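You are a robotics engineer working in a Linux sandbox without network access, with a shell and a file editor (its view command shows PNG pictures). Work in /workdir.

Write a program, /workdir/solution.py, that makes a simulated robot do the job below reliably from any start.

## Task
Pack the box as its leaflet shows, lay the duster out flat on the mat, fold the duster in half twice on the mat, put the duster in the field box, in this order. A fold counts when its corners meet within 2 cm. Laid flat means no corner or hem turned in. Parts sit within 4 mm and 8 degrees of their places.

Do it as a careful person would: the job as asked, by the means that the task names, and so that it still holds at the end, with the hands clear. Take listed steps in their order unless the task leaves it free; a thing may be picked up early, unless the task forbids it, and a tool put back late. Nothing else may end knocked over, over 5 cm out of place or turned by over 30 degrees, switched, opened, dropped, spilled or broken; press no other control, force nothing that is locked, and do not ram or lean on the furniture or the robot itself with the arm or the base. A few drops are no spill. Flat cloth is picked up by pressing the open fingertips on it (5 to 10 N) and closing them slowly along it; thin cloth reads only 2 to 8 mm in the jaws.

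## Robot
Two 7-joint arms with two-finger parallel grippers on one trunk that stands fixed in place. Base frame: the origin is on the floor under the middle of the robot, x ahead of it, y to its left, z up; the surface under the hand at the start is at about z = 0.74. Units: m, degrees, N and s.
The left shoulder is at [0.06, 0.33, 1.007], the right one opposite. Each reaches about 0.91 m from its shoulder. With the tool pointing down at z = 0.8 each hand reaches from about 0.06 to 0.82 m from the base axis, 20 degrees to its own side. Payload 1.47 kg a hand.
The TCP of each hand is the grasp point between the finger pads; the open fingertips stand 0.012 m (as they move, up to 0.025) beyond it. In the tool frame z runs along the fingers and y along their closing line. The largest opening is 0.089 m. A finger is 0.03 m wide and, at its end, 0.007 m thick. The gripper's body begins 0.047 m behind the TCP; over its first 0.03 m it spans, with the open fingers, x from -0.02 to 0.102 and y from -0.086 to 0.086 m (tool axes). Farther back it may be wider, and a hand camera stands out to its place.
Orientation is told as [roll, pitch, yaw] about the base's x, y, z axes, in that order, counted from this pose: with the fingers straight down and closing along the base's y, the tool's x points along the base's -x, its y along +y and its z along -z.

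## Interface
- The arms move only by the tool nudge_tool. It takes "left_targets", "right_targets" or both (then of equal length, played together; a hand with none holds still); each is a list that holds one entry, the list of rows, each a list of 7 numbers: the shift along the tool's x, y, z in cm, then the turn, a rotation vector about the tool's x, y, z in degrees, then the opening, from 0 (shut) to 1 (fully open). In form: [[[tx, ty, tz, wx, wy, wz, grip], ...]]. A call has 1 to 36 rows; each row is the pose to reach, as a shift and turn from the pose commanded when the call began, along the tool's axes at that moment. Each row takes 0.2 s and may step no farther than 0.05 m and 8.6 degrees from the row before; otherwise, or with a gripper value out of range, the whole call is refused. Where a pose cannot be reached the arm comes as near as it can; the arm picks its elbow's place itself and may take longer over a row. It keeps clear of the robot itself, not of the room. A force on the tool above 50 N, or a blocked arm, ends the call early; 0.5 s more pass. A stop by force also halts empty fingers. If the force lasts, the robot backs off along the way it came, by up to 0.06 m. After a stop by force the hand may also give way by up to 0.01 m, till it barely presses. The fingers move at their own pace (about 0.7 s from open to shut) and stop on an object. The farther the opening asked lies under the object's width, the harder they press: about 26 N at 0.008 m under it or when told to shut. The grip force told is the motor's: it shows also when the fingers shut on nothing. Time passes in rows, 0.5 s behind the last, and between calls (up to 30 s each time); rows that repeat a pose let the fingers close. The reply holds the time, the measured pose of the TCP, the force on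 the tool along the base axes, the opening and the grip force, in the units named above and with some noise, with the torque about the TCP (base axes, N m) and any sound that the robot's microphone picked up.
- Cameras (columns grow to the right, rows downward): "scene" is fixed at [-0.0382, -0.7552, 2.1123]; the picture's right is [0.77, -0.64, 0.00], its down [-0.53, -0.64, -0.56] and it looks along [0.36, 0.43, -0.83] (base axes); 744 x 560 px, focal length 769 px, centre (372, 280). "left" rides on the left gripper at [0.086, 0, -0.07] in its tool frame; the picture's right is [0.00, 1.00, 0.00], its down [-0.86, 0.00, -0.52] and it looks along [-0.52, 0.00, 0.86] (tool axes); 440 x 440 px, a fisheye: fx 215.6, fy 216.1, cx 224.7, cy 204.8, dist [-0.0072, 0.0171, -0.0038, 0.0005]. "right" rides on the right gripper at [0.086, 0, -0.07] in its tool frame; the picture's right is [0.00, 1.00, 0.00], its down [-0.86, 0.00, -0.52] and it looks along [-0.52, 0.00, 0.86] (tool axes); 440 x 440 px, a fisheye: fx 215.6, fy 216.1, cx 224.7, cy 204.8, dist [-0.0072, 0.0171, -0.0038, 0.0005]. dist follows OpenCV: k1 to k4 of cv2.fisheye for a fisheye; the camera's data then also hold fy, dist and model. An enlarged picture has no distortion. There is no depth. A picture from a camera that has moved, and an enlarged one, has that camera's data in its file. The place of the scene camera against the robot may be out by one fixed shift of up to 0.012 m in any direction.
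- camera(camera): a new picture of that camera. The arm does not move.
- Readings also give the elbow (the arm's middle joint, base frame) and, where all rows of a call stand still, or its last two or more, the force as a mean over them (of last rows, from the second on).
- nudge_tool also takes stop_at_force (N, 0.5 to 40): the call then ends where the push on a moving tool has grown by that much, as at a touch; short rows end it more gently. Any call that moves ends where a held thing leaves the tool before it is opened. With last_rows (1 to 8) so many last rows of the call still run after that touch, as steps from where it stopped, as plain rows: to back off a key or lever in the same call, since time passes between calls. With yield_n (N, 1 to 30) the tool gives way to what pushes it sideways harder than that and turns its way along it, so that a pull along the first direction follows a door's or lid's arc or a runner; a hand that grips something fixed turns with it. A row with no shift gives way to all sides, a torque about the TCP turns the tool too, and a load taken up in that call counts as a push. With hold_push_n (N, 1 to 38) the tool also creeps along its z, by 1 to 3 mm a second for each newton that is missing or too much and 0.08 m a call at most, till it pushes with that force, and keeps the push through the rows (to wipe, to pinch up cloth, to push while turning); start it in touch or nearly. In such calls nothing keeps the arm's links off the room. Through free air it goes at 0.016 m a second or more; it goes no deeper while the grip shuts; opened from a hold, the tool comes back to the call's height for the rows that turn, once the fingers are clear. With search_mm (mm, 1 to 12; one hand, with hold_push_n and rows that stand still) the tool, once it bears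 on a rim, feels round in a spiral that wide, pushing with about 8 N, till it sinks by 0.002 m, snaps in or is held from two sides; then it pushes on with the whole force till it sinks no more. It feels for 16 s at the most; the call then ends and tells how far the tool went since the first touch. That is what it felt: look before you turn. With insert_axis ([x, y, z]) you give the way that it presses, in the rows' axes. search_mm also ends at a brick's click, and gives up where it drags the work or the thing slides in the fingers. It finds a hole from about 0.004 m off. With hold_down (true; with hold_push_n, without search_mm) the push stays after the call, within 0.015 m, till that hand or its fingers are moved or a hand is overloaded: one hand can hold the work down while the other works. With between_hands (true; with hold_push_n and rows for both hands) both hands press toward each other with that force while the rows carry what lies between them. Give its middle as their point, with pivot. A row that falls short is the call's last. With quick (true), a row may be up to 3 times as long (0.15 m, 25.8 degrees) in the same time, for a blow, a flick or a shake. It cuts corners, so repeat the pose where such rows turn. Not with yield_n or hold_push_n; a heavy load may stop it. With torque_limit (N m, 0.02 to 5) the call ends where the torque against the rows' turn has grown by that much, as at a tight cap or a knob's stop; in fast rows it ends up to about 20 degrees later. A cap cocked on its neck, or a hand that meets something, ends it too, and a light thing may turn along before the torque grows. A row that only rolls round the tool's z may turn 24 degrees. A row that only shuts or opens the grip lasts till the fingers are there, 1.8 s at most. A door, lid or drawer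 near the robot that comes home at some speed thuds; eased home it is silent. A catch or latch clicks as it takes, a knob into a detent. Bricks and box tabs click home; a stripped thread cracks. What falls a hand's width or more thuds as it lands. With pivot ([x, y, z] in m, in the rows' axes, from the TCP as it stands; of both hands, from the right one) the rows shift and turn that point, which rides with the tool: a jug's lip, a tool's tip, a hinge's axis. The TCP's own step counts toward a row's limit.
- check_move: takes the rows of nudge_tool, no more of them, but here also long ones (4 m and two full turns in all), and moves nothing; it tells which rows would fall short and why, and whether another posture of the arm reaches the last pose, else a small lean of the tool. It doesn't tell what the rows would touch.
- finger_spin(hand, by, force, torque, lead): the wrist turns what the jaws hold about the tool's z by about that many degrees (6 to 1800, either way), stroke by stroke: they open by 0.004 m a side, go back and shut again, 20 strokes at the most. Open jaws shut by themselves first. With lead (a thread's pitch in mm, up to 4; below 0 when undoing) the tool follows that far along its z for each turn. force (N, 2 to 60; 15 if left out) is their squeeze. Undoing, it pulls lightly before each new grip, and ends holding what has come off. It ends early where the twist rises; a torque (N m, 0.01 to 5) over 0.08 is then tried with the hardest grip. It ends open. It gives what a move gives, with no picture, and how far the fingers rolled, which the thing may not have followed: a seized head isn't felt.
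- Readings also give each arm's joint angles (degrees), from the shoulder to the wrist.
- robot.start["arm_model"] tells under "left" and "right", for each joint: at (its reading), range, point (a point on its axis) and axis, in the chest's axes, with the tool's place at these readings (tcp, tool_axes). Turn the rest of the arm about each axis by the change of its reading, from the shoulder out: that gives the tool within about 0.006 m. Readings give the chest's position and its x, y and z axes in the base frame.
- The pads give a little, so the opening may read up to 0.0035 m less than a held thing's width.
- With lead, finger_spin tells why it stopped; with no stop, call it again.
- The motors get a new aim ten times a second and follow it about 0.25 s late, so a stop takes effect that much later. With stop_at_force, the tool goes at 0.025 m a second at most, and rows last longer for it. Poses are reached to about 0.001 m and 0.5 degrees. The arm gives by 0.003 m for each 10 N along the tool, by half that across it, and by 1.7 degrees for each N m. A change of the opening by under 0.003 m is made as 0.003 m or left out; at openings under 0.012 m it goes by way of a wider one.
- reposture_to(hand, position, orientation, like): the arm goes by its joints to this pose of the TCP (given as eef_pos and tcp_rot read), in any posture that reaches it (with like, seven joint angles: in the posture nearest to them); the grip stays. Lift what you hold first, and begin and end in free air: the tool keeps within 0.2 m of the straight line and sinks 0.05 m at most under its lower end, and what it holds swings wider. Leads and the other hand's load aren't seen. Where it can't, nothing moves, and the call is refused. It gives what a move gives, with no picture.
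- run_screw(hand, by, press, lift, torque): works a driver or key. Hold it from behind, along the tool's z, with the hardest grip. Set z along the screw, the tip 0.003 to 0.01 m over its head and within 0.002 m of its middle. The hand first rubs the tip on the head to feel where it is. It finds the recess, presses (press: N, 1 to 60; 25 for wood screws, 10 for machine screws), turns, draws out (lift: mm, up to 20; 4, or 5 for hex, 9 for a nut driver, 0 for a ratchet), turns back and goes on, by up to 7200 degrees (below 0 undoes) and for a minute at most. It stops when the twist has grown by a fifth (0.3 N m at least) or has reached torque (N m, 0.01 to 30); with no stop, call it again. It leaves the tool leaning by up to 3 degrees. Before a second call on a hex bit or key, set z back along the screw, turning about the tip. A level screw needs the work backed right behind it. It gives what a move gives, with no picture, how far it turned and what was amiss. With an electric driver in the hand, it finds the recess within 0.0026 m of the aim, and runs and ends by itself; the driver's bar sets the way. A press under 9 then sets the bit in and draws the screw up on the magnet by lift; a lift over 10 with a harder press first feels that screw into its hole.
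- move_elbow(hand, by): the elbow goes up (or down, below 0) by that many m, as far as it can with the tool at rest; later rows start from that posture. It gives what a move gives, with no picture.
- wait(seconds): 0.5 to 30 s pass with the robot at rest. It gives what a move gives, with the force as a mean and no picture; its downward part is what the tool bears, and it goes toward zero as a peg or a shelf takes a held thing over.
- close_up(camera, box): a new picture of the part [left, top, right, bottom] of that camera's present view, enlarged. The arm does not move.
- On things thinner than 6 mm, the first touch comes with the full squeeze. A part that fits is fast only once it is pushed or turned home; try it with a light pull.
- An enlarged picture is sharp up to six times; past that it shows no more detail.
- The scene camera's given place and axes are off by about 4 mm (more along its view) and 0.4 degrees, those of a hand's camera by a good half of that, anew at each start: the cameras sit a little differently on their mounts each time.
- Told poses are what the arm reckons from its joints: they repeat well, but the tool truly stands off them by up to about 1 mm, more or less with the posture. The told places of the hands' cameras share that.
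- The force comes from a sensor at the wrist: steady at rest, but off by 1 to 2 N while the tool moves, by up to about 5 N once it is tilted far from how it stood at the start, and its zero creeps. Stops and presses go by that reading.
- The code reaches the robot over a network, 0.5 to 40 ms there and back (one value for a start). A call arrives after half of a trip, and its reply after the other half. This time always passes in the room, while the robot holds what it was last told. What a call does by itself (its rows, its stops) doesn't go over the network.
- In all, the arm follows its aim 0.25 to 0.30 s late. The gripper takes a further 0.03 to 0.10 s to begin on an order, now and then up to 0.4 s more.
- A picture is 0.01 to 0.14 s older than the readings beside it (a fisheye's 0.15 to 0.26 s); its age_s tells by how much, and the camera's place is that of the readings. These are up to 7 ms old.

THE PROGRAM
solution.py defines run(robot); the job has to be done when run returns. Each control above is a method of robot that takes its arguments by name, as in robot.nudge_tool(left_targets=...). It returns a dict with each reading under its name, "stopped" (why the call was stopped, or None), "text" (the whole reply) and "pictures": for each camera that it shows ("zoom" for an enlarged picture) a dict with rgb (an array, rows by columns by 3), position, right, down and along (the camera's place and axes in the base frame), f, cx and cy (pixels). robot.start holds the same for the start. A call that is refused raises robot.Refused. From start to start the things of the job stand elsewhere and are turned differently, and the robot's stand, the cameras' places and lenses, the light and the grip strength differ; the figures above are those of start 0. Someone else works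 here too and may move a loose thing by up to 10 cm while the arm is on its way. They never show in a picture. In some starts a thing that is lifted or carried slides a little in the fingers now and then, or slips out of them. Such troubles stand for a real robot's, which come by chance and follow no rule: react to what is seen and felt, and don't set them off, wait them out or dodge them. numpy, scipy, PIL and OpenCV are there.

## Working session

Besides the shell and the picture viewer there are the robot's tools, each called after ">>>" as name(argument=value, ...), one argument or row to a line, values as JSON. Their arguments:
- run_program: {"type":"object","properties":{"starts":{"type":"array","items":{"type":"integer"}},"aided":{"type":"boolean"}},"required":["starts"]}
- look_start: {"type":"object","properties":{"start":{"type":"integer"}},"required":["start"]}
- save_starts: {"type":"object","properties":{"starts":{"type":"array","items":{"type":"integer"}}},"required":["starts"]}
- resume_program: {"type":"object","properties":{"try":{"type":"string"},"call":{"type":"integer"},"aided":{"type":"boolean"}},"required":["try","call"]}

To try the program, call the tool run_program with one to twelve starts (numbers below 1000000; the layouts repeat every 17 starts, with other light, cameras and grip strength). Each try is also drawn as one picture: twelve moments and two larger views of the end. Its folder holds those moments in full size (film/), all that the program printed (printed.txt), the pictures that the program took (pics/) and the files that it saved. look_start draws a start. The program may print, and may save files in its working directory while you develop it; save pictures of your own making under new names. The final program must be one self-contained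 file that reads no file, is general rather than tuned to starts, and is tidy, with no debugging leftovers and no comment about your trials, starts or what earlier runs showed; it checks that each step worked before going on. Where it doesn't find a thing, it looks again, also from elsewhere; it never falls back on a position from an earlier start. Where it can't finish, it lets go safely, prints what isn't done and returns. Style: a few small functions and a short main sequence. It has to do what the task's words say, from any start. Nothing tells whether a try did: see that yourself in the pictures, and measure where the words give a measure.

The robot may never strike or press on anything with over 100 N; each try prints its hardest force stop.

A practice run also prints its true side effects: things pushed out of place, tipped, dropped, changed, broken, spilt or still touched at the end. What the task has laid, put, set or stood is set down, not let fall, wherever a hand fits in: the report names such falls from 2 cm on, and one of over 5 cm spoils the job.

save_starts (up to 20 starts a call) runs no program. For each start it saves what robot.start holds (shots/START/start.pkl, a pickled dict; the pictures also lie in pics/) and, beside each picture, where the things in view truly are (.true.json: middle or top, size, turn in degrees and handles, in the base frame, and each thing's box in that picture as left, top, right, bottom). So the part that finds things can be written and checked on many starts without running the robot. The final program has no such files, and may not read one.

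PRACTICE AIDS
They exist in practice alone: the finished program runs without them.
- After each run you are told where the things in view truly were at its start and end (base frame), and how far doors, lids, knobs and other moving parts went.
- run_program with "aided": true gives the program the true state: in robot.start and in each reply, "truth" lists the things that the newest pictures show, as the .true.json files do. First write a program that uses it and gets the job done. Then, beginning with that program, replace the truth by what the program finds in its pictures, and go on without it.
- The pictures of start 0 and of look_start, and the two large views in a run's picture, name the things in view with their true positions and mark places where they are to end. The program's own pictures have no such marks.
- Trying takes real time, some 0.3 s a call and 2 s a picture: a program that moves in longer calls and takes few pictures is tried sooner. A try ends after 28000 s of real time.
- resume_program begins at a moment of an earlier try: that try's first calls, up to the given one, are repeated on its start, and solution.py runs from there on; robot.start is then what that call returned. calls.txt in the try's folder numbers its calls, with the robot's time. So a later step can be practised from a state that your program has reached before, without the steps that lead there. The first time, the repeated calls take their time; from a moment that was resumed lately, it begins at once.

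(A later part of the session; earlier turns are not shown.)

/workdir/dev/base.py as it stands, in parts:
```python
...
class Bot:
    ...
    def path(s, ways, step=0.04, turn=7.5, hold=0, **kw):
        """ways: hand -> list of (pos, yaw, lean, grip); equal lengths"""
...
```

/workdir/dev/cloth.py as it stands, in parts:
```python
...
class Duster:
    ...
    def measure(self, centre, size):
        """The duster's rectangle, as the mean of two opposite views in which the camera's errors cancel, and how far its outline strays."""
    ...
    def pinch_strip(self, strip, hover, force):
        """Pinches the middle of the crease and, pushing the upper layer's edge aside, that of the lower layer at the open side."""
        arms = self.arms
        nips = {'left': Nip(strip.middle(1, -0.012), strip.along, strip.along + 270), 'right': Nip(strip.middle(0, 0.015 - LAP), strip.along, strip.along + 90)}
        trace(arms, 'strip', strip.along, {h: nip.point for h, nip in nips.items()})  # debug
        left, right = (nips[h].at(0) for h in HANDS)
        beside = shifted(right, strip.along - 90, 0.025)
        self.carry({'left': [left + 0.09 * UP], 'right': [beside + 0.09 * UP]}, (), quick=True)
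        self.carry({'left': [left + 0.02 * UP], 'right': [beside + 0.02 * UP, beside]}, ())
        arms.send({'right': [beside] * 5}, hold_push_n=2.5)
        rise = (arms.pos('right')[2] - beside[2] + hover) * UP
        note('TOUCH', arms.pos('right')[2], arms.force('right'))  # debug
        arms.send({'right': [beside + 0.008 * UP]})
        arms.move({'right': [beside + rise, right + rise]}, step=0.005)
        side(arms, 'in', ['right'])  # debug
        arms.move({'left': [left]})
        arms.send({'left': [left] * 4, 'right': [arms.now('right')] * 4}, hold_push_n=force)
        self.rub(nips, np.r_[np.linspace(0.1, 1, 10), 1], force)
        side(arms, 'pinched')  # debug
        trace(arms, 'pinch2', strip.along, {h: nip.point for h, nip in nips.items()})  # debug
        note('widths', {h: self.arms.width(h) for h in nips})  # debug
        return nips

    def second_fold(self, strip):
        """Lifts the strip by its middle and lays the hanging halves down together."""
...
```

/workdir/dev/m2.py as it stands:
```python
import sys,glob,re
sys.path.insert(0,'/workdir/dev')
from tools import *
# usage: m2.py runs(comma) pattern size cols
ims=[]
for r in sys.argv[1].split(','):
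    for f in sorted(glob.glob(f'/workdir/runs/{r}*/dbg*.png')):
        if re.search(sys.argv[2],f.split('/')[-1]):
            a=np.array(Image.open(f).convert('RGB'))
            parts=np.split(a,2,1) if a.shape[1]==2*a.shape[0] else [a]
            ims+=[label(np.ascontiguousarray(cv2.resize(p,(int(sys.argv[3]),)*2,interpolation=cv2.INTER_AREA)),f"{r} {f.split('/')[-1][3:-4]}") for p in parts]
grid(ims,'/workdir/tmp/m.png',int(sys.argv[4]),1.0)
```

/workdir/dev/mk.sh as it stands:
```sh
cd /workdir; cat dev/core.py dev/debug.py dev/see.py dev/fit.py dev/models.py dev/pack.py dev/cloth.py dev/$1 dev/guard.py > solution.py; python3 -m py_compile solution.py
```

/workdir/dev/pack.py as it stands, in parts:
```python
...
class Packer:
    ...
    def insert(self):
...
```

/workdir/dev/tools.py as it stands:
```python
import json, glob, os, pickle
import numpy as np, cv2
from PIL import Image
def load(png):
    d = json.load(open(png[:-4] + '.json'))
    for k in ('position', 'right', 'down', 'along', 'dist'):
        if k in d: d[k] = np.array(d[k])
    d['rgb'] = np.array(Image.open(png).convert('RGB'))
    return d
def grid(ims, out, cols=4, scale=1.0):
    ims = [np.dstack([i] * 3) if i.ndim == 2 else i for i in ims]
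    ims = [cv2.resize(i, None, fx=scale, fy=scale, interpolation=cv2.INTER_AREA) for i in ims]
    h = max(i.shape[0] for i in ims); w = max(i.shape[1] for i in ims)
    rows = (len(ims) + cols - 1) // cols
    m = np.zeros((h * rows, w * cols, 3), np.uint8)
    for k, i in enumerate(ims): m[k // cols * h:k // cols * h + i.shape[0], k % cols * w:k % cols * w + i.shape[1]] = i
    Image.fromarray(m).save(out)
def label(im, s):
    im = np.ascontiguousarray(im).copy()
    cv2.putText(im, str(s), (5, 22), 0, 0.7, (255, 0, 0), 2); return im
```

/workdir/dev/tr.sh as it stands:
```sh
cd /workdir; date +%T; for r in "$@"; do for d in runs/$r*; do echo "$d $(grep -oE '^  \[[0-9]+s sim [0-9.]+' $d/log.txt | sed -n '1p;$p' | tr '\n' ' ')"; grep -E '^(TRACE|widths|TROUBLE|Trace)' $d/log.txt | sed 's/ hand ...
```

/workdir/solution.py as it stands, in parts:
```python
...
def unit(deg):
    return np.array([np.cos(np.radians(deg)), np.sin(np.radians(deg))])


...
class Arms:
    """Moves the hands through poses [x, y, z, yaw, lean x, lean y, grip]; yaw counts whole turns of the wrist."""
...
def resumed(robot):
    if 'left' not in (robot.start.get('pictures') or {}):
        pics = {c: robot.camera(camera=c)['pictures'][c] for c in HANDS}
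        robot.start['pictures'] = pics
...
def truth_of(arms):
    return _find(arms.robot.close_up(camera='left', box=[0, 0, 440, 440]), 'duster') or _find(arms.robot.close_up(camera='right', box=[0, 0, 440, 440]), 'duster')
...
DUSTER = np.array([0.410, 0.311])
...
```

View /workdir/tmp/m.png

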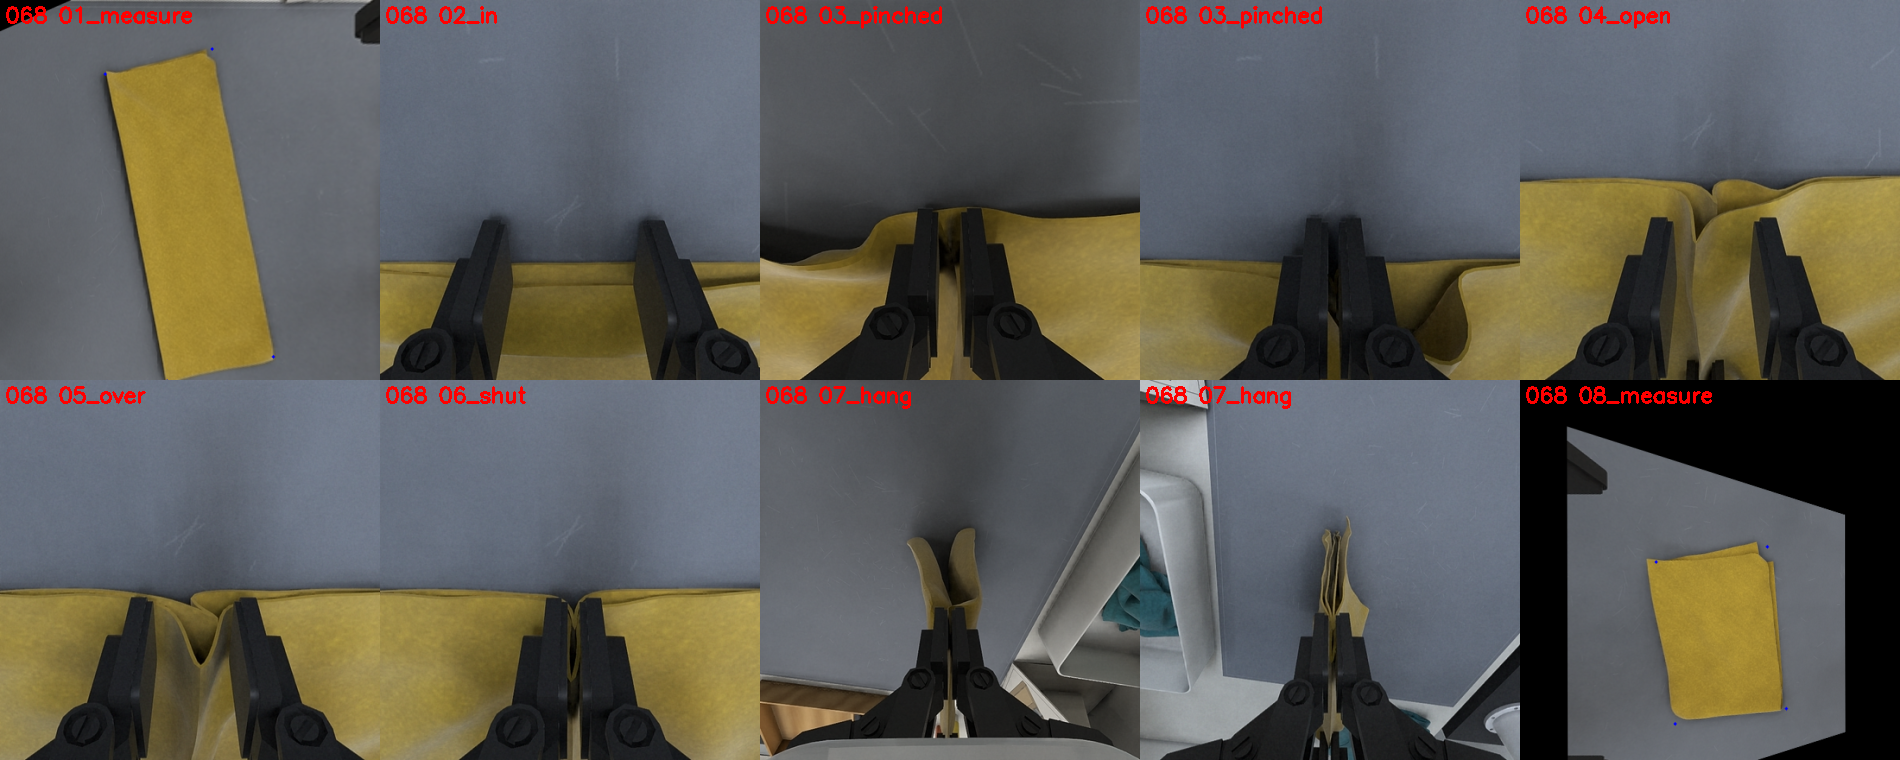

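```bash
cd /workdir; cat dev/x17.py; sed -n '353,373p' dev/cloth_020.py; for r in 030 031 032 033 034 035 036 037 039 041 042 043 044 045 046 047 048 049 050 051 052 053; do d=$(ls -d runs/${r}_*); echo "$r $(grep -E '^def (fold2|trial)' $d/solution.py | cut -c5-70) | $(sed -n '/^def run/,/^_run/p' $d/solution.py | grep -E 'fold2\(|trial\(|for ' | tr -s ' ' | tr '\n' ';' | cut -c1-110) | $(grep -E '^(STAGE)' $d/log.txt | tail -1 | sed 's/.* d //; s/top.*//')"; done
```

```text
CAP = 999
def fold2(d, rect, off, depth, opening, force, lean):
    arms = d.arms
    s = Strip(rect)
    u = s.length / 2
    left = Nip(s.at(u, s.width - 0.016), s.along, s.along + 270)
    right = Nip(s.at(u + off, depth), s.along + 90, s.along + 180, opening, True)
    arms.move({'left': [shifted(left.at(0), s.along + 90, 0.08, 0.12)], 'right': [shifted(right.at(0), s.along - 90, 0.02, 0.09)]}, quick=True)
    d.touch({'right': right.at(0)}, force)
    side(arms, 'before', ['right'])
    d.rub({'right': right}, np.r_[np.linspace(0.1, 1, 10), 1], force)
    side(arms, 'scooped', ['right'])
    def rq(t, z, du=0.0, slack=0.0):
        return aim([*s.at(u + du - t, depth + slack), TABLE + z], right.yaw, lean * unit(s.along + 90))
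    def lq(t, z):
        return s.aim(u - t, s.width - 0.016, z, 270)
    arms.move({'right': [rq(0, 0.012, off)]})
    d.pinch({'left': left}, 7)
    side(arms, 'pinched')
    def go(legs, name, du, **k):
        d.carry({'left': [lq(t, z) for t, z in legs], 'right': [rq(t, z, du) for t, z in legs]}, HANDS, **k)
        side(arms, name, box=(90, 60, 360, 330))
    go([(0, 0.09)], 'half', off, step=0.025)
    go([(0, 0.21), (-0.13, 0.21)], 'hang', off / 2, step=0.03)
    go([(-0.13, 0.19), (-0.07, 0.16), (0, 0.08)], 'drag', 0, step=0.025)
    go([(0.09, 0.025), (0.125, 0.01)], 'down', 0, step=0.025)
    d.release(HANDS)
    side(arms, 'off', box=(90, 60, 360, 330))
    return d.check_fold(s.at(u - 0.04, 0.078), DUSTER * 0.51)


def run(robot):
    resumed(robot)
    arms = Arms(robot)
    d = Duster(arms, [0.482, 0.024])
    fold2(d, Rect(0.4405, 0.072, 20.2, 0.416, 0.157), *PARAMS)
    def second_fold(self, rect):
        arms = self.arms
        for k, (force, inset, opening) in enumerate(((self.force, 0.006, 0.6), (4, 0.002, 0.7), (6, 0.002, 0.9))):
            if k:
                rect = self.measure(rect.centre, rect.size)
            line = 90 + wrap(rect.angle, 180)
            ends = {h: rect.centre + SIDE[h] * (rect.size[1] / 2 - d) * unit(line) + 0.002 * unit(line - 90) for h, d in zip(HANDS, (0.010, inset))}
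            empty = self.pinch({h: nip(h, ends[h], line + 90, opening, line + 90 + 90 * SIDE[h]) for h in HANDS}, force, 12)
            arms.move({h: [arms.now(h) + 0.025 * UP] for h in HANDS})
            note('widths', {h: self.arms.width(h) for h in HANDS})
            jaws(arms, 'right', 'two', 0.06)  # debug
            if not empty and arms.width('right') > TWO_LAYERS:
                break
            self.smooth(HANDS)
        else:
            raise Trouble('the pinch does not take both layers')
        start, yaws = np.array([0.6, self.y]), {h: 180 + 90 * SIDE[h] for h in HANDS}
        self.lay(start, np.array([0.34, self.y]), 0.18, self.hoist(start, 0.205, 90, yaws), yaws)
        self.release(HANDS)
        return self.measure(np.array([0.42, self.y]), DUSTER * 0.51)

030 fold2(d, rect, deep, lap, raised, ldepth): |  d.touch({h: Nip(r.at(0.7 * SIDE[h], -0.7), 110, 200).at(1) for h in HANDS}, 4); arms.send({h: [arms.now(h) +  | [4, 4, 5, 36, 37, 37] 
031 fold2(d, rect, pin, ryaw, rlean, over): |  d.touch({h: Nip(r.at(0.7 * SIDE[h], -0.7), 110, 200).at(1) for h in HANDS}, 4); arms.send({h: [arms.now(h) +  | 
032 fold2(d, rect, pin, ryaw, rlean, over): |  d.touch({h: Nip(r.at(0.7 * SIDE[h], -0.7), 110, 200).at(1) for h in HANDS}, 4); arms.send({h: [arms.now(h) +  | [5, 16, 19, 30, 34, 36] 
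033 fold2(d, rect, pin, ryaw, slide, over, delta): |  d.touch({h: Nip(r.at(0.7 * SIDE[h], -0.7), 110, 200).at(1) for h in HANDS}, 4); arms.send({h: [arms.now(h) +  | [5, 16, 19, 21, 24, 24] 
034 fold2(d, rect, pin, ryaw, R, ryaw2, delta): |  d.touch({h: Nip(r.at(0.7 * SIDE[h], -0.7), 110, 200).at(1) for h in HANDS}, 4); arms.send({h: [arms.now(h) +  | [9, 10, 28, 30, 31, 34] 
035 fold2(d, rect, pin, ryaw, slide, delta, alpha): |  d.touch({h: Nip(r.at(0.7 * SIDE[h], -0.7), 110, 200).at(1) for h in HANDS}, 4); arms.send({h: [arms.now(h) +  | [5, 6, 7, 11, 12, 14] 
036 fold2(d, rect, pin, ryaw, slide, delta, alpha): |  d.touch({h: Nip(r.at(0.7 * SIDE[h], -0.7), 110, 200).at(1) for h in HANDS}, 4); arms.send({h: [arms.now(h) +  | [5, 8, 9, 25, 29, 29] 
037 fold2(d, rect, pin, ryaw, slide, delta, alpha): |  d.touch({h: Nip(r.at(0.7 * SIDE[h], -0.7), 110, 200).at(1) for h in HANDS}, 4); arms.send({h: [arms.now(h) +  | [5, 7, 11, 22, 27, 27] 
039  |  for force, opening in PARAMS:; ends = {h: rect.centre + SIDE[h] * (rect.size[1] / 2 - 0.014) * unit(line) for | [7, 53, 61, 144, 178, 183] 
041 trial(d, du, lift, opening, force, mode): |  for p in PARAMS:; trial(d, *p); | 
042 fold2(d, rect, lift, opening, force): |  fold2(d, Rect(0.4405, 0.072, 20.2, 0.416, 0.157), *PARAMS); | [5, 15, 18, 27, 31, 44] 
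043 fold2(d, rect, lift, back, opening, hover, lean, inset): |  fold2(d, Rect(0.4405, 0.072, 20.2, 0.416, 0.157), *PARAMS); | 
044 fold2(d, rect, off, depth, opening, force, lean): |  fold2(d, Rect(0.4405, 0.072, 20.2, 0.416, 0.157), *PARAMS); | [32, 56, 84] 
045 fold2(d, rect, inset, lopen, lforce, legs, opening, hover, press): |  fold2(d, Rect(0.4405, 0.072, 20.2, 0.416, 0.157), *PARAMS); | [17, 20, 22, 30, 36, 50] 
046 fold2(d, rect, inset, lopen, lforce, lift, legs, hover, vin): |  fold2(d, Rect(0.4405, 0.072, 20.2, 0.416, 0.157), *PARAMS); | [12, 12, 19, 40, 52, 58] 
047 fold2(d, rect, inset, lopen, lforce, lift, legs, hover, vin): |  fold2(d, Rect(0.4405, 0.072, 20.2, 0.416, 0.157), *PARAMS); | [12, 14, 15, 19, 20, 23] 
048 fold2(d, rect, inset, lopen, lforce, legs, opening, hover, press): |  fold2(d, Rect(0.4405, 0.072, 20.2, 0.416, 0.157), *PARAMS); | 
049 fold2(d, rect, inset, rise, lap, opening, force): |  fold2(d, Rect(0.4405, 0.072, 20.2, 0.416, 0.157), *PARAMS); | [8, 13, 14, 20, 28, 31] 
050 fold2(d, rect, inset, rise, lap, opening, force): |  fold2(d, Rect(0.4405, 0.072, 20.2, 0.416, 0.157), *PARAMS); | 
051 fold2(d, rect, inset, rise, lap, opening, force, taut): |  fold2(d, Rect(0.4405, 0.072, 20.2, 0.416, 0.157), *PARAMS); | [8, 9, 11, 14, 15, 22] 
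052 fold2(d, rect, inset, rise, lap, opening, force, taut, bias): |  fold2(d, Rect(0.4405, 0.072, 20.2, 0.416, 0.157), *PARAMS); | 
053 fold2(d, rect, inset, back, up, rise, lap, opening, force, taut, b |  fold2(d, Rect(0.4405, 0.072, 20.2, 0.416, 0.157), *PARAMS); | 
```

```bash
cd /workdir; sed -n '/^def fold2/,/^_run/p' runs/035_start4/solution.py; grep -hE "^PARAMS" runs/03[0-7]*/solution.py; for r in 035 036 037; do sed -n '/^def run/,/^_run/p' runs/${r}_start4/solution.py | grep -A1 fold2; grep -E "^(corners|widths)" runs/${r}_start4/log.txt | cut -c1-140; done; ls runs/035_start4 runs/037_start4 | grep dbg | tr '\n' ' '; python3 dev/m2.py 035,037 '.' 270 7
```

```text
def fold2(d, rect, pin, ryaw, slide, delta, alpha):
    arms = d.arms
    along = wrap(rect.angle, 180)
    strip = Rect(*rect.centre, along, *rect.size)
    L, W = strip.size
    at = lambda u, v, z=0: np.array([*(strip.at(-1, -1) + [u, v] @ strip.axes), TABLE + z])
    way = lambda deg, n=1: n * unit(along + deg)
    note('SIDE T', at(0, 0), 'K', at(0, W), 'along', along, 'far', at(L, 0))
    G, P = np.array([0.008, W]) + 0.03 * unit(delta - 90), np.array(pin)
    left = Nip(at(*G)[:2], along + delta - 90, along + 180 + delta, 0.5, True)
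    d.touch({'left': left.at(0)}, 6)
    d.rub({'left': left}, np.r_[np.linspace(0.1, 1, 10), 1], 6)
    b, n = unit(alpha), unit(alpha + 90)
    foot, r = P + b * ((G - P) @ b), (G - P) @ n
    def arc(a, more=0, far=False, z=0.004):
        u, v = foot + n * (r + more) * np.cos(np.radians(a))
        yaw = 180 + delta + (alpha - delta) * min(1, a / 90)
        if far:
            u, yaw = L - u, min(540 - yaw, 322)
        return aim(at(u, v, (r + more) * np.sin(np.radians(a)) + z), along + yaw, way(yaw, min(25, 5 + 0.5 * a)))
    arms.move({'left': [arc(15, -0.004), arc(30, -0.004), arc(50, -0.004)]}, step=0.02)
    arms.move({'right': [aim(at(0.01, 0.0, 0.11), along + 70, (0, 0), 0.9)]}, quick=True)
    o = d.look('right', at(0.02, 0.02), (0.07, 0.07))
    T = o.rim[np.argmin(o.rim @ way(40))]
    shift = (T - at(0, 0)[:2]) @ strip.axes.T
    note('SIDE shift', shift)
    def rq(p, z, yaw, g=0, finger=-1):
        return aim(at(*p, z), along + yaw, (0, 0), g, (0, finger * g * FULL_OPEN / 2))
    R = P - slide * unit(ryaw)
    Ps, Rs = P + shift, R + shift
    arms.move({'right': [rq(Ps, 0.05, ryaw, 0.85), rq(Ps, 0.005, ryaw, 0.85)]}, step=0.03)
    arms.send({'right': [rq(Ps, 0.005, ryaw, 0.85)] * 4}, hold_push_n=3)
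    z0 = arms.pos('right')[2] - rq(P, 0, ryaw, 0.85)[2]
    arms.move({'left': [arc(70, -0.002), arc(90, 0), arc(100, 0)]}, step=0.02)
    side(arms, 'raised', ['right'])
    arms.send({'right': [rq(Ps, z0 + 0.001, ryaw, g) for g in np.r_[np.linspace(0.72, 0.16, 6), 0.16]]})
    side(arms, 'near', ['right'])
    arms.move({'right': [rq(Ps, z0 + 0.005, ryaw, 0.16), rq(Rs, z0 + 0.005, ryaw, 0.16)]}, step=0.006)
    side(arms, 'slid', ['right'])
    arms.move({'right': [rq(Rs, z0 + 0.005, ryaw, 0.03), rq(Rs, z0 + 0.005, ryaw, 0)]})
    side(arms, 'shut', ['right'])
    def swing(p, a, slack, z=0.008):
        r = L / 2 - p[0] - slack
        return L / 2 + r * np.cos(np.radians(a)), p[1], z + r * np.sin(np.radians(a))
    rr = lambda a, slack, yaw: aim(at(*swing(R, a, slack)), along + yaw)
    def lq(a, slack, dv, dz, yaw, lean=30):
        u, v, z = swing(R, a, slack)
        return aim(at(u + dv * np.tan(np.radians(270 - yaw)) * 0.8, v + dv, z + dz), along + yaw, way(yaw, lean))
    d.carry({'left': [lq(135, 0.045, 0.085, 0.06, 247), lq(90, 0.025, 0.105, 0.035, 270)], 'right': [rr(135, 0.045, 72), rr(90, 0.025, 90)]}, HANDS, step=0.025)
    side(arms, 'apex', ['right'])
    d.carry({'left': [lq(55, 0.02, 0.098, 0.04, 288), lq(25, 0.012, 0.085, 0.06, 302), arc(85, -0.004, True, 0.008)],
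             'right': [rr(55, 0.02, 102), rr(25, 0.012, 113), rr(0, 0, 180 - ryaw)]}, HANDS, step=0.02)
    side(arms, 'down', ['right'])
    arms.send({'right': [arms.now('right')] * 3}, hold_push_n=3)
    out = {'left': way(50), 'right': way(90 - ryaw)}
    opening = lambda h, ts: [arms.now(h) + [*(out[h] * t * FULL_OPEN / 2), -retreat(t), 0, 0, 0, t] for t in ts]
    arms.send({'right': opening('right', (0.15, 0.3, 0.45, 0.6, 0.75, 0.85, 0.85))})
    side(arms, 'opened', ['right'])
    arms.move({'left': [arc(a, -0.003, True, 0.01) for a in (60, 40, 20, 0)]}, step=0.02)
    side(arms, 'laid')
    arms.send({'left': opening('left', (0.15, 0.3, 0.45, 0.45))})
    out['right'] = way(-10)
    arms.move({h: [arms.now(h) + [*(out[h] * k), z, 0, 0, 0, 0] for k, z in ((0, 0.006), (0.022, 0.008))] for h in HANDS}, step=0.008)
    side(arms, 'over')
    arms.send({'right': [arms.now('right') - 0.008 * UP] * 8}, hold_push_n=12)
    arms.move({h: [arms.now(h) + 0.06 * UP] for h in HANDS})
    side(arms, 'off')
    return d.check_fold(strip.at(0.5, 0), DUSTER * 0.51)


def run(robot):
    resumed(robot)
    arms = Arms(robot)
    d = Duster(arms, [0.482, 0.024])
    r = Rect(0.4405, 0.072, 20.2, 0.416, 0.157)
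    d.touch({h: Nip(r.at(0.7 * SIDE[h], -0.7), 110, 200).at(1) for h in HANDS}, 4)
    arms.send({h: [arms.now(h) + [0.006 * t * (h == 'right'), -(0.08 if h == 'left' else 0.03) * t, 0, 0, 0, 0, 0] for t in np.linspace(0.2, 1, 5)] for h in HANDS}, hold_push_n=4)
    arms.move({h: [arms.now(h) + 0.1 * UP] for h in HANDS})
    r, _ = d.measure(np.array([0.45, 0.02]), DUSTER * [1, 0.51])
    fold2(d, r, *PARAMS)


_run = run
PARAMS = (0.04, 0.016, (0.062, 0.035, 0.055), 0.03)
PARAMS = ((0.032, 0.012), 62, 25, 100)
PARAMS = ((0.03, 0.008), 58, 8, 100)
PARAMS = ((0.046, 0.026), 60, 0.026, 100, 42)
PARAMS = ((0.048, 0.024), 62, (0.038, 0.005), 88, 25)
PARAMS = ((0.054, 0.021), 60, 0.026, 25, 52)
PARAMS = ((0.054, 0.021), 60, 0.026, 25, 52)
PARAMS = ((0.054, 0.021), 60, 0.026, 25, 52)
    fold2(d, r, *PARAMS)

corners fold [[0.668, -0.016, 0.741], [0.664, -0.021, 0.744], [0.669, -0.011, 0.744], [0.661, -0.021, 0.75]]
    stow(d, fold2(d, r, *PARAMS), [0.343, 0.024 - 0.445])

corners fold [[0.672, -0.011, 0.741], [0.667, -0.016, 0.744], [0.687, 0.011, 0.741], [0.667, -0.006, 0.757]]
widths {'right': 0.0092}
corners turned [[0.488, -0.145, 0.742], [0.488, -0.151, 0.745], [0.482, -0.119, 0.741], [0.475, -0.147, 0.757]]
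corners wall [[0.455, -0.277, 0.766], [0.458, -0.275, 0.774], [0.439, -0.273, 0.755], [0.443, -0.271, 0.796]]
corners off [[0.441, -0.332, 0.763], [0.441, -0.334, 0.768], [0.434, -0.314, 0.747], [0.434, -0.336, 0.765]]
corners in [[0.441, -0.34, 0.763], [0.441, -0.341, 0.768], [0.434, -0.321, 0.747], [0.433, -0.343, 0.766]]
corners stowed [[0.441, -0.34, 0.763], [0.441, -0.341, 0.768], [0.434, -0.321, 0.747], [0.433, -0.343, 0.766]]
    stow(d, fold2(d, r, *PARAMS), [0.343, 0.024 - 0.445])

corners fold [[0.667, -0.014, 0.741], [0.663, -0.019, 0.742], [0.682, -0.008, 0.741], [0.662, -0.021, 0.755]]
widths {'right': 0.004}
corners stowed [[0.426, -0.317, 0.747], [0.429, -0.321, 0.75], [0.419, -0.315, 0.75], [0.424, -0.339, 0.763]]
dbg01_measure.png dbg02_raised.png dbg03_near.png dbg04_slid.png dbg05_shut.png dbg06_apex.png dbg07_down.png dbg08_opened.png dbg09_laid.png dbg10_over.png dbg11_off.png dbg12_measure.png dbg01_measure.png dbg02_shut.png dbg03_down.png dbg04_opened.png dbg05_over.png dbg06_laid.png dbg07_off.png dbg08_measure.png dbg09_end.png 
```

View /workdir/tmp/m.png

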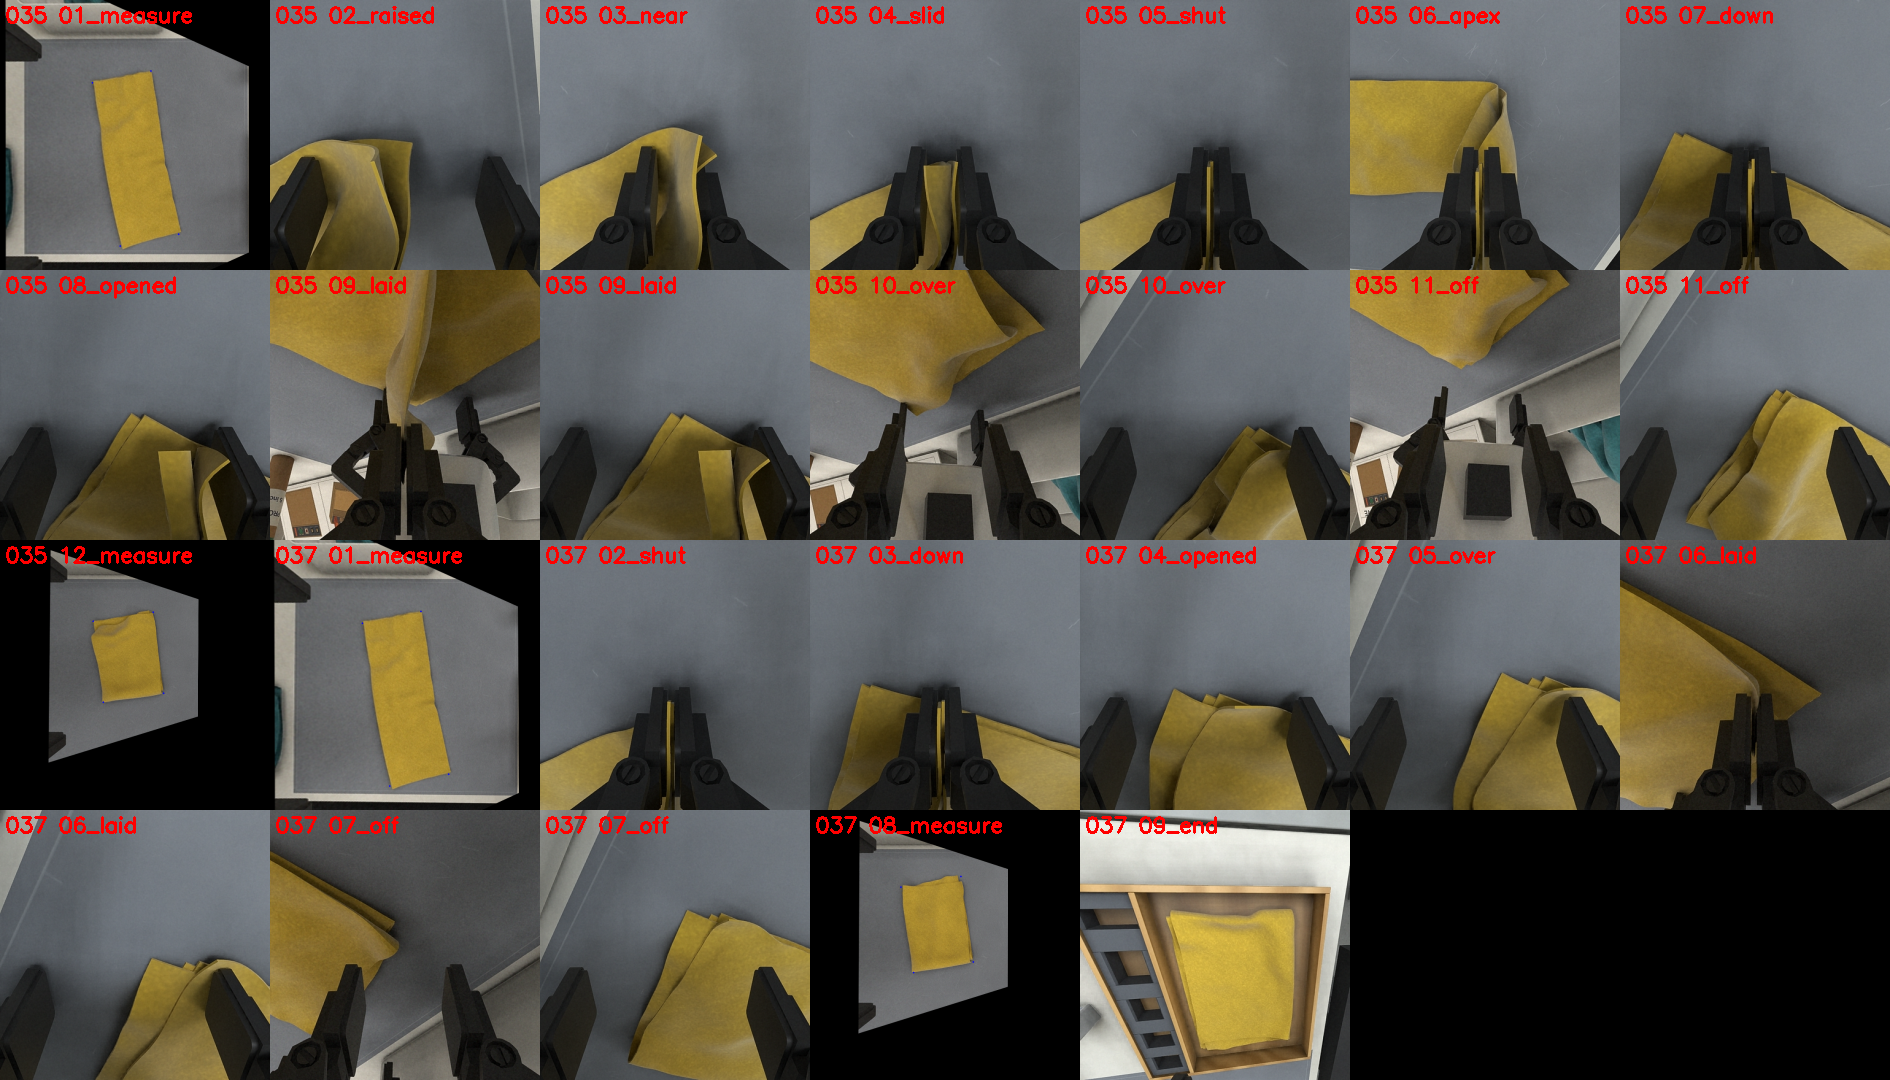

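```bash
cd /workdir; for s in 11 2 14 15; do echo "== $s"; grep -E '^TRACE (strip|pinch2|hang2)' runs/065_start$s/log.txt | sed 's/ hands.*//; s/, /,/g'; done; python3 - <<'EOF'
import sys,glob,re
sys.path.insert(0,'/workdir/dev')
from tools import *
ims=[]
for s in (4,11,3,2):
    for pat,part in (('_in',None),('_pinched',0),('_pinched',1),('_hang',0),('_hang',1)):
        f=sorted(glob.glob(f'/workdir/runs/065_start{s}/dbg*{pat}.png'))[-1]
        a=np.array(Image.open(f).convert('RGB'))
        if part is not None: a=np.split(a,2,1)[part]
        n=a.shape[0]
        a=a[int(.35*n):, int(.175*n):int(.825*n)] if pat!='_hang' else a[int(.3*n):int(.85*n), int(.225*n):int(.775*n)]
        ims.append(label(np.ascontiguousarray(cv2.resize(a,(360,360),interpolation=cv2.INTER_CUBIC)),f'{s}{pat}{part}'))
grid(ims,'/workdir/tmp/m.png',5,1.0)
EOF
```

```text
== 11
TRACE strip 12.7 [[211,-66,1],[205,-67,2],[-212,-67,4],[-205,-63,3]]
TRACE pinch2 12.7 [[192,-67,1],[181,-69,3],[-195,-63,6],[-192,-62,4]]
TRACE hang2 12.7 [[2,-64,1],[11,-67,14],[-16,-59,7],[-2,-54,2]]
== 2
TRACE strip 12.1 [[-210,-72,5],[-207,-72,1],[209,-71,1],[196,-63,6]]
TRACE pinch2 12.1 [[-191,-74,5],[-189,-74,1],[193,-68,1],[178,-61,6]]
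TRACE hang2 12.1 [[-21,-86,17],[-3,-72,1],[-2,-75,3],[13,-75,32]]
== 14
TRACE strip 12.1 [[-210,-71,9],[-207,-71,1],[211,-65,3],[198,-67,4]]
TRACE pinch2 12.1 [[-201,-61,9],[-200,-61,1],[205,-51,4],[192,-54,5]]
TRACE strip 13.1 [[-204,-62,9],[-202,-61,1],[204,-58,4],[191,-61,5]]
TRACE pinch2 13.1 [[-188,-68,9],[-188,-67,1],[190,-62,4],[177,-64,5]]
TRACE hang2 13.1 [[-37,-57,11],[-16,-54,1],[-8,-52,1],[3,-52,18]]
== 15
TRACE strip 12.3 [[-211,-66,7],[-205,-64,6],[211,-69,5],[199,-64,19]]
TRACE pinch2 12.3 [[-191,-67,8],[-189,-65,6],[193,-70,5],[179,-64,19]]
TRACE hang2 12.3 [[-8,-48,3],[-2,-58,1],[26,-64,4],[45,-59,21]]
```

View /workdir/tmp/m.png

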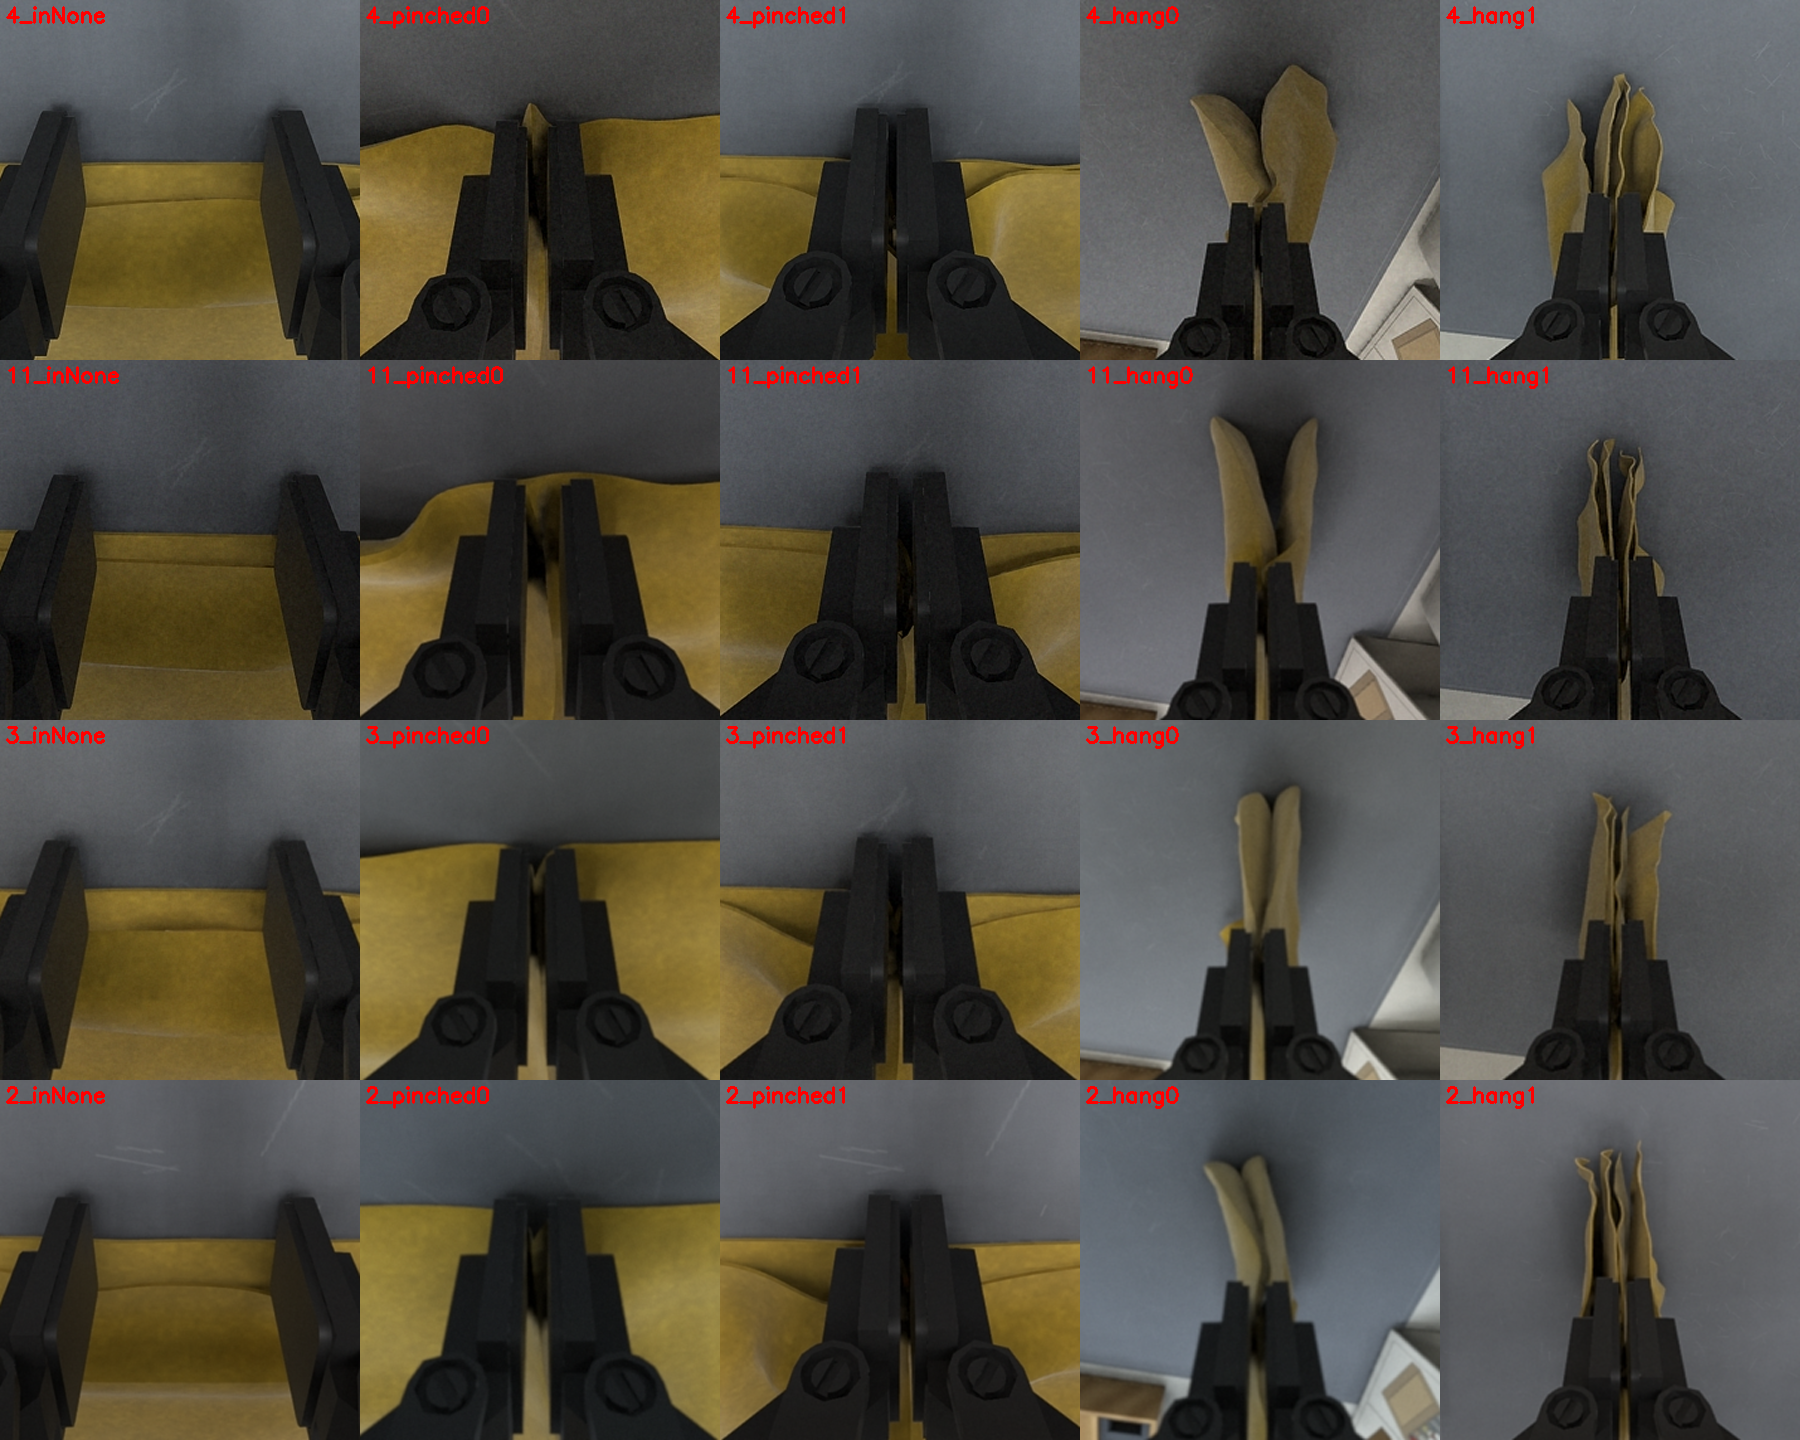

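```bash
cd /workdir; for r in 045 046 047 049 051 053; do grep -h "^PARAMS" runs/${r}_*/solution.py | cut -c1-150; done; sed -i 's/Nip(strip.middle(1, -0.012), strip.along/Nip(strip.middle(1, -INSET), strip.along/' dev/cloth.py
cat > dev/x28.py <<'EOF'

CAP, INSET, LAP, PULL = 999, 0.026, 0.011, 0.006
def run(robot):
    resumed(robot)
    arms = Arms(robot)
    mat = np.array([0.482, 0.024])
    d = Duster(arms, mat)
    C = np.array(truth_of(arms)[0]['own_corners'])
    d.second_fold(d.measure(C[:, :2].mean(0) + 0.077 * unit(102), DUSTER * [1.01, 0.51]))
EOF
sh dev/mk.sh x28.py
```

```text
PARAMS = (0.004, 0.5, 10, [(0.0, 0.02), (0.02, 0.02), (0.04, 0.02), (0.06, 0.02)], 0.45, 0.003, 0)
PARAMS = (0.008, 0.5, 10, 0.02, [(0.0, 0.42), (0.02, 0.38), (0.04, 0.25)], 0.008, 0.016)
PARAMS = (0.002, 0.5, 10, 0.012, [(0.0, 0.42), (0.02, 0.38), (0.035, 0.3), (0.05, 0.2)], 0.008, 0.016)
PARAMS = (0.008, 0.003, 0.014, 0.5, 7)
PARAMS = (0.008, 0.003, 0.014, 0.5, 7, 0.011)
PARAMS = (0.032, 0.02, 0.015, 0.006, 0.011, 0.5, 6, 0.004, 0.003)
```

>>> resume_program(
  try="065_start1",
  call=110,
  aided=true,
)

```text
start 1: the program ran to its end; ended at 238 s after 36 calls; force stops 0; side effects: none; picture: runs/069_start1/film.png
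truly, at the start (base frame, m): flight pack middle [0.572, -0.334, 0.795], turned -120.0 degrees; flight pack middle [0.675, -0.358, 0.795], turned 35.0 degrees; glue bottle middle [0.562, -0.432, 0.791], turned 102.0 degrees; propeller tube middle [0.646, -0.458, 0.807], turned 151.0 degrees; cell checker middle [0.619, -0.533, 0.778], turned 120.0 degrees; duster middle [0.592, 0.066, 0.761], its own corners [[0.542, 0.159, 0.741], [0.497, 0.099, 0.747], [0.696, -0.058, 0.741], [0.589, 0.12, 0.749]], 20% lying open; mat top [0.482, 0.024, 0.74], turned -90.0 degrees; field box top [0.343, -0.421, 0.746], turned -90.0 degrees; charging chart middle [0.243, -0.764, 0.873], turned 0.0 degrees; field box middle [0.375, -0.421, 0.763], turned -90.0 degrees
truly, at the end (base frame, m): flight pack middle [0.572, -0.334, 0.795], turned -120.0 degrees; flight pack middle [0.675, -0.358, 0.795], turned 35.0 degrees; glue bottle middle [0.562, -0.432, 0.791], turned 102.0 degrees; propeller tube middle [0.646, -0.458, 0.807], turned 151.0 degrees; cell checker middle [0.619, -0.533, 0.778], turned 120.0 degrees; duster middle [0.406, 0.0, 0.745], its own corners [[0.51, -0.075, 0.741], [0.526, -0.048, 0.741], [0.521, -0.034, 0.743], [0.513, -0.037, 0.755]], 28% lying open; mat top [0.482, 0.024, 0.74], turned -90.0 degrees; field box top [0.343, -0.421, 0.746], turned -90.0 degrees; field box middle [0.375, -0.421, 0.763], turned -90.0 degrees; field box leaflet middle [0.831, -0.359, 0.873], turned -97.0 degrees
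```

>>> resume_program(
  try="065_start7",
  call=102,
  aided=true,
)

```text
start 7: the program ran to its end; ended at 227 s after 35 calls; force stops 0; side effects: none; picture: runs/070_start7/film.png
truly, at the start (base frame, m): flight pack middle [0.472, -0.585, 0.795], turned -90.0 degrees; flight pack middle [0.597, -0.318, 0.795], turned 163.0 degrees; glue bottle middle [0.671, -0.346, 0.791], turned 14.0 degrees; propeller tube middle [0.554, -0.459, 0.807], turned 107.0 degrees; cell checker middle [0.664, -0.404, 0.778], turned 81.0 degrees; duster middle [0.58, 0.056, 0.76], its own corners [[0.527, 0.15, 0.741], [0.481, 0.082, 0.748], [0.683, -0.082, 0.741], [0.572, 0.126, 0.747]], 20% lying open; mat top [0.482, 0.024, 0.74], turned -90.0 degrees; field box top [0.343, -0.421, 0.746], turned -90.0 degrees; charging chart middle [0.243, -0.764, 0.873], turned 0.0 degrees; field box middle [0.375, -0.421, 0.763], turned -90.0 degrees
truly, at the end (base frame, m): flight pack middle [0.472, -0.585, 0.795], turned -90.0 degrees; flight pack middle [0.597, -0.318, 0.795], turned 163.0 degrees; glue bottle middle [0.671, -0.346, 0.791], turned 14.0 degrees; propeller tube middle [0.554, -0.459, 0.807], turned 107.0 degrees; cell checker middle [0.664, -0.404, 0.778], turned 81.0 degrees; duster middle [0.41, -0.003, 0.745], its own corners [[0.528, -0.061, 0.743], [0.518, -0.051, 0.746], [0.514, -0.058, 0.741], [0.519, -0.051, 0.742]], 26% lying open; mat top [0.482, 0.024, 0.74], turned -90.0 degrees; field box top [0.343, -0.421, 0.746], turned -90.0 degrees; field box middle [0.375, -0.421, 0.763], turned -90.0 degrees
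```

```bash
cd /workdir; sh dev/tr.sh 069 070; python3 dev/m2.py 069,070 '_in\.|pinched|hang|0[3-9]_measure' 310 6
```

```text
19:26:28
runs/069_start1   [5s sim 201.6   [120s sim 237.6 
strip 12.6 [[-211,-60,8],[-208,-59,6],[208,-61,1],[202,-58,13]]
pinch2 12.6 [[-191,-63,8],[-189,-61,6],[192,-55,1],[185,-52,14]]
widths {'left': 0.0051,'right': 0.0024}
hang2 12.6 [[-18,-74,18],[-2,-64,3],[3,-40,4],[21,-45,19]]
runs/070_start7   [6s sim 186.1   [128s sim 226.8 
strip 12.2 [[212,-56,4],[200,-58,2],[-210,-62,5],[-204,-57,1]]
pinch2 12.2 [[194,-59,4],[181,-60,2],[-190,-62,5],[-187,-56,1]]
widths {'left': 0.002,'right': 0.002}
hang2 12.2 [[-4,-60,1],[3,-50,9],[-21,-59,6],[-6,-58,4]]
069_1 fold 209x170 s12 max 42 [[-13,-24,0],[8,-1,0],[7,13,2],[-2,12,14]]
070_7 fold 206x155 s4 max 14 [[7,-7,2],[-1,4,5],[-6,-2,0],[0,4,1]]
```

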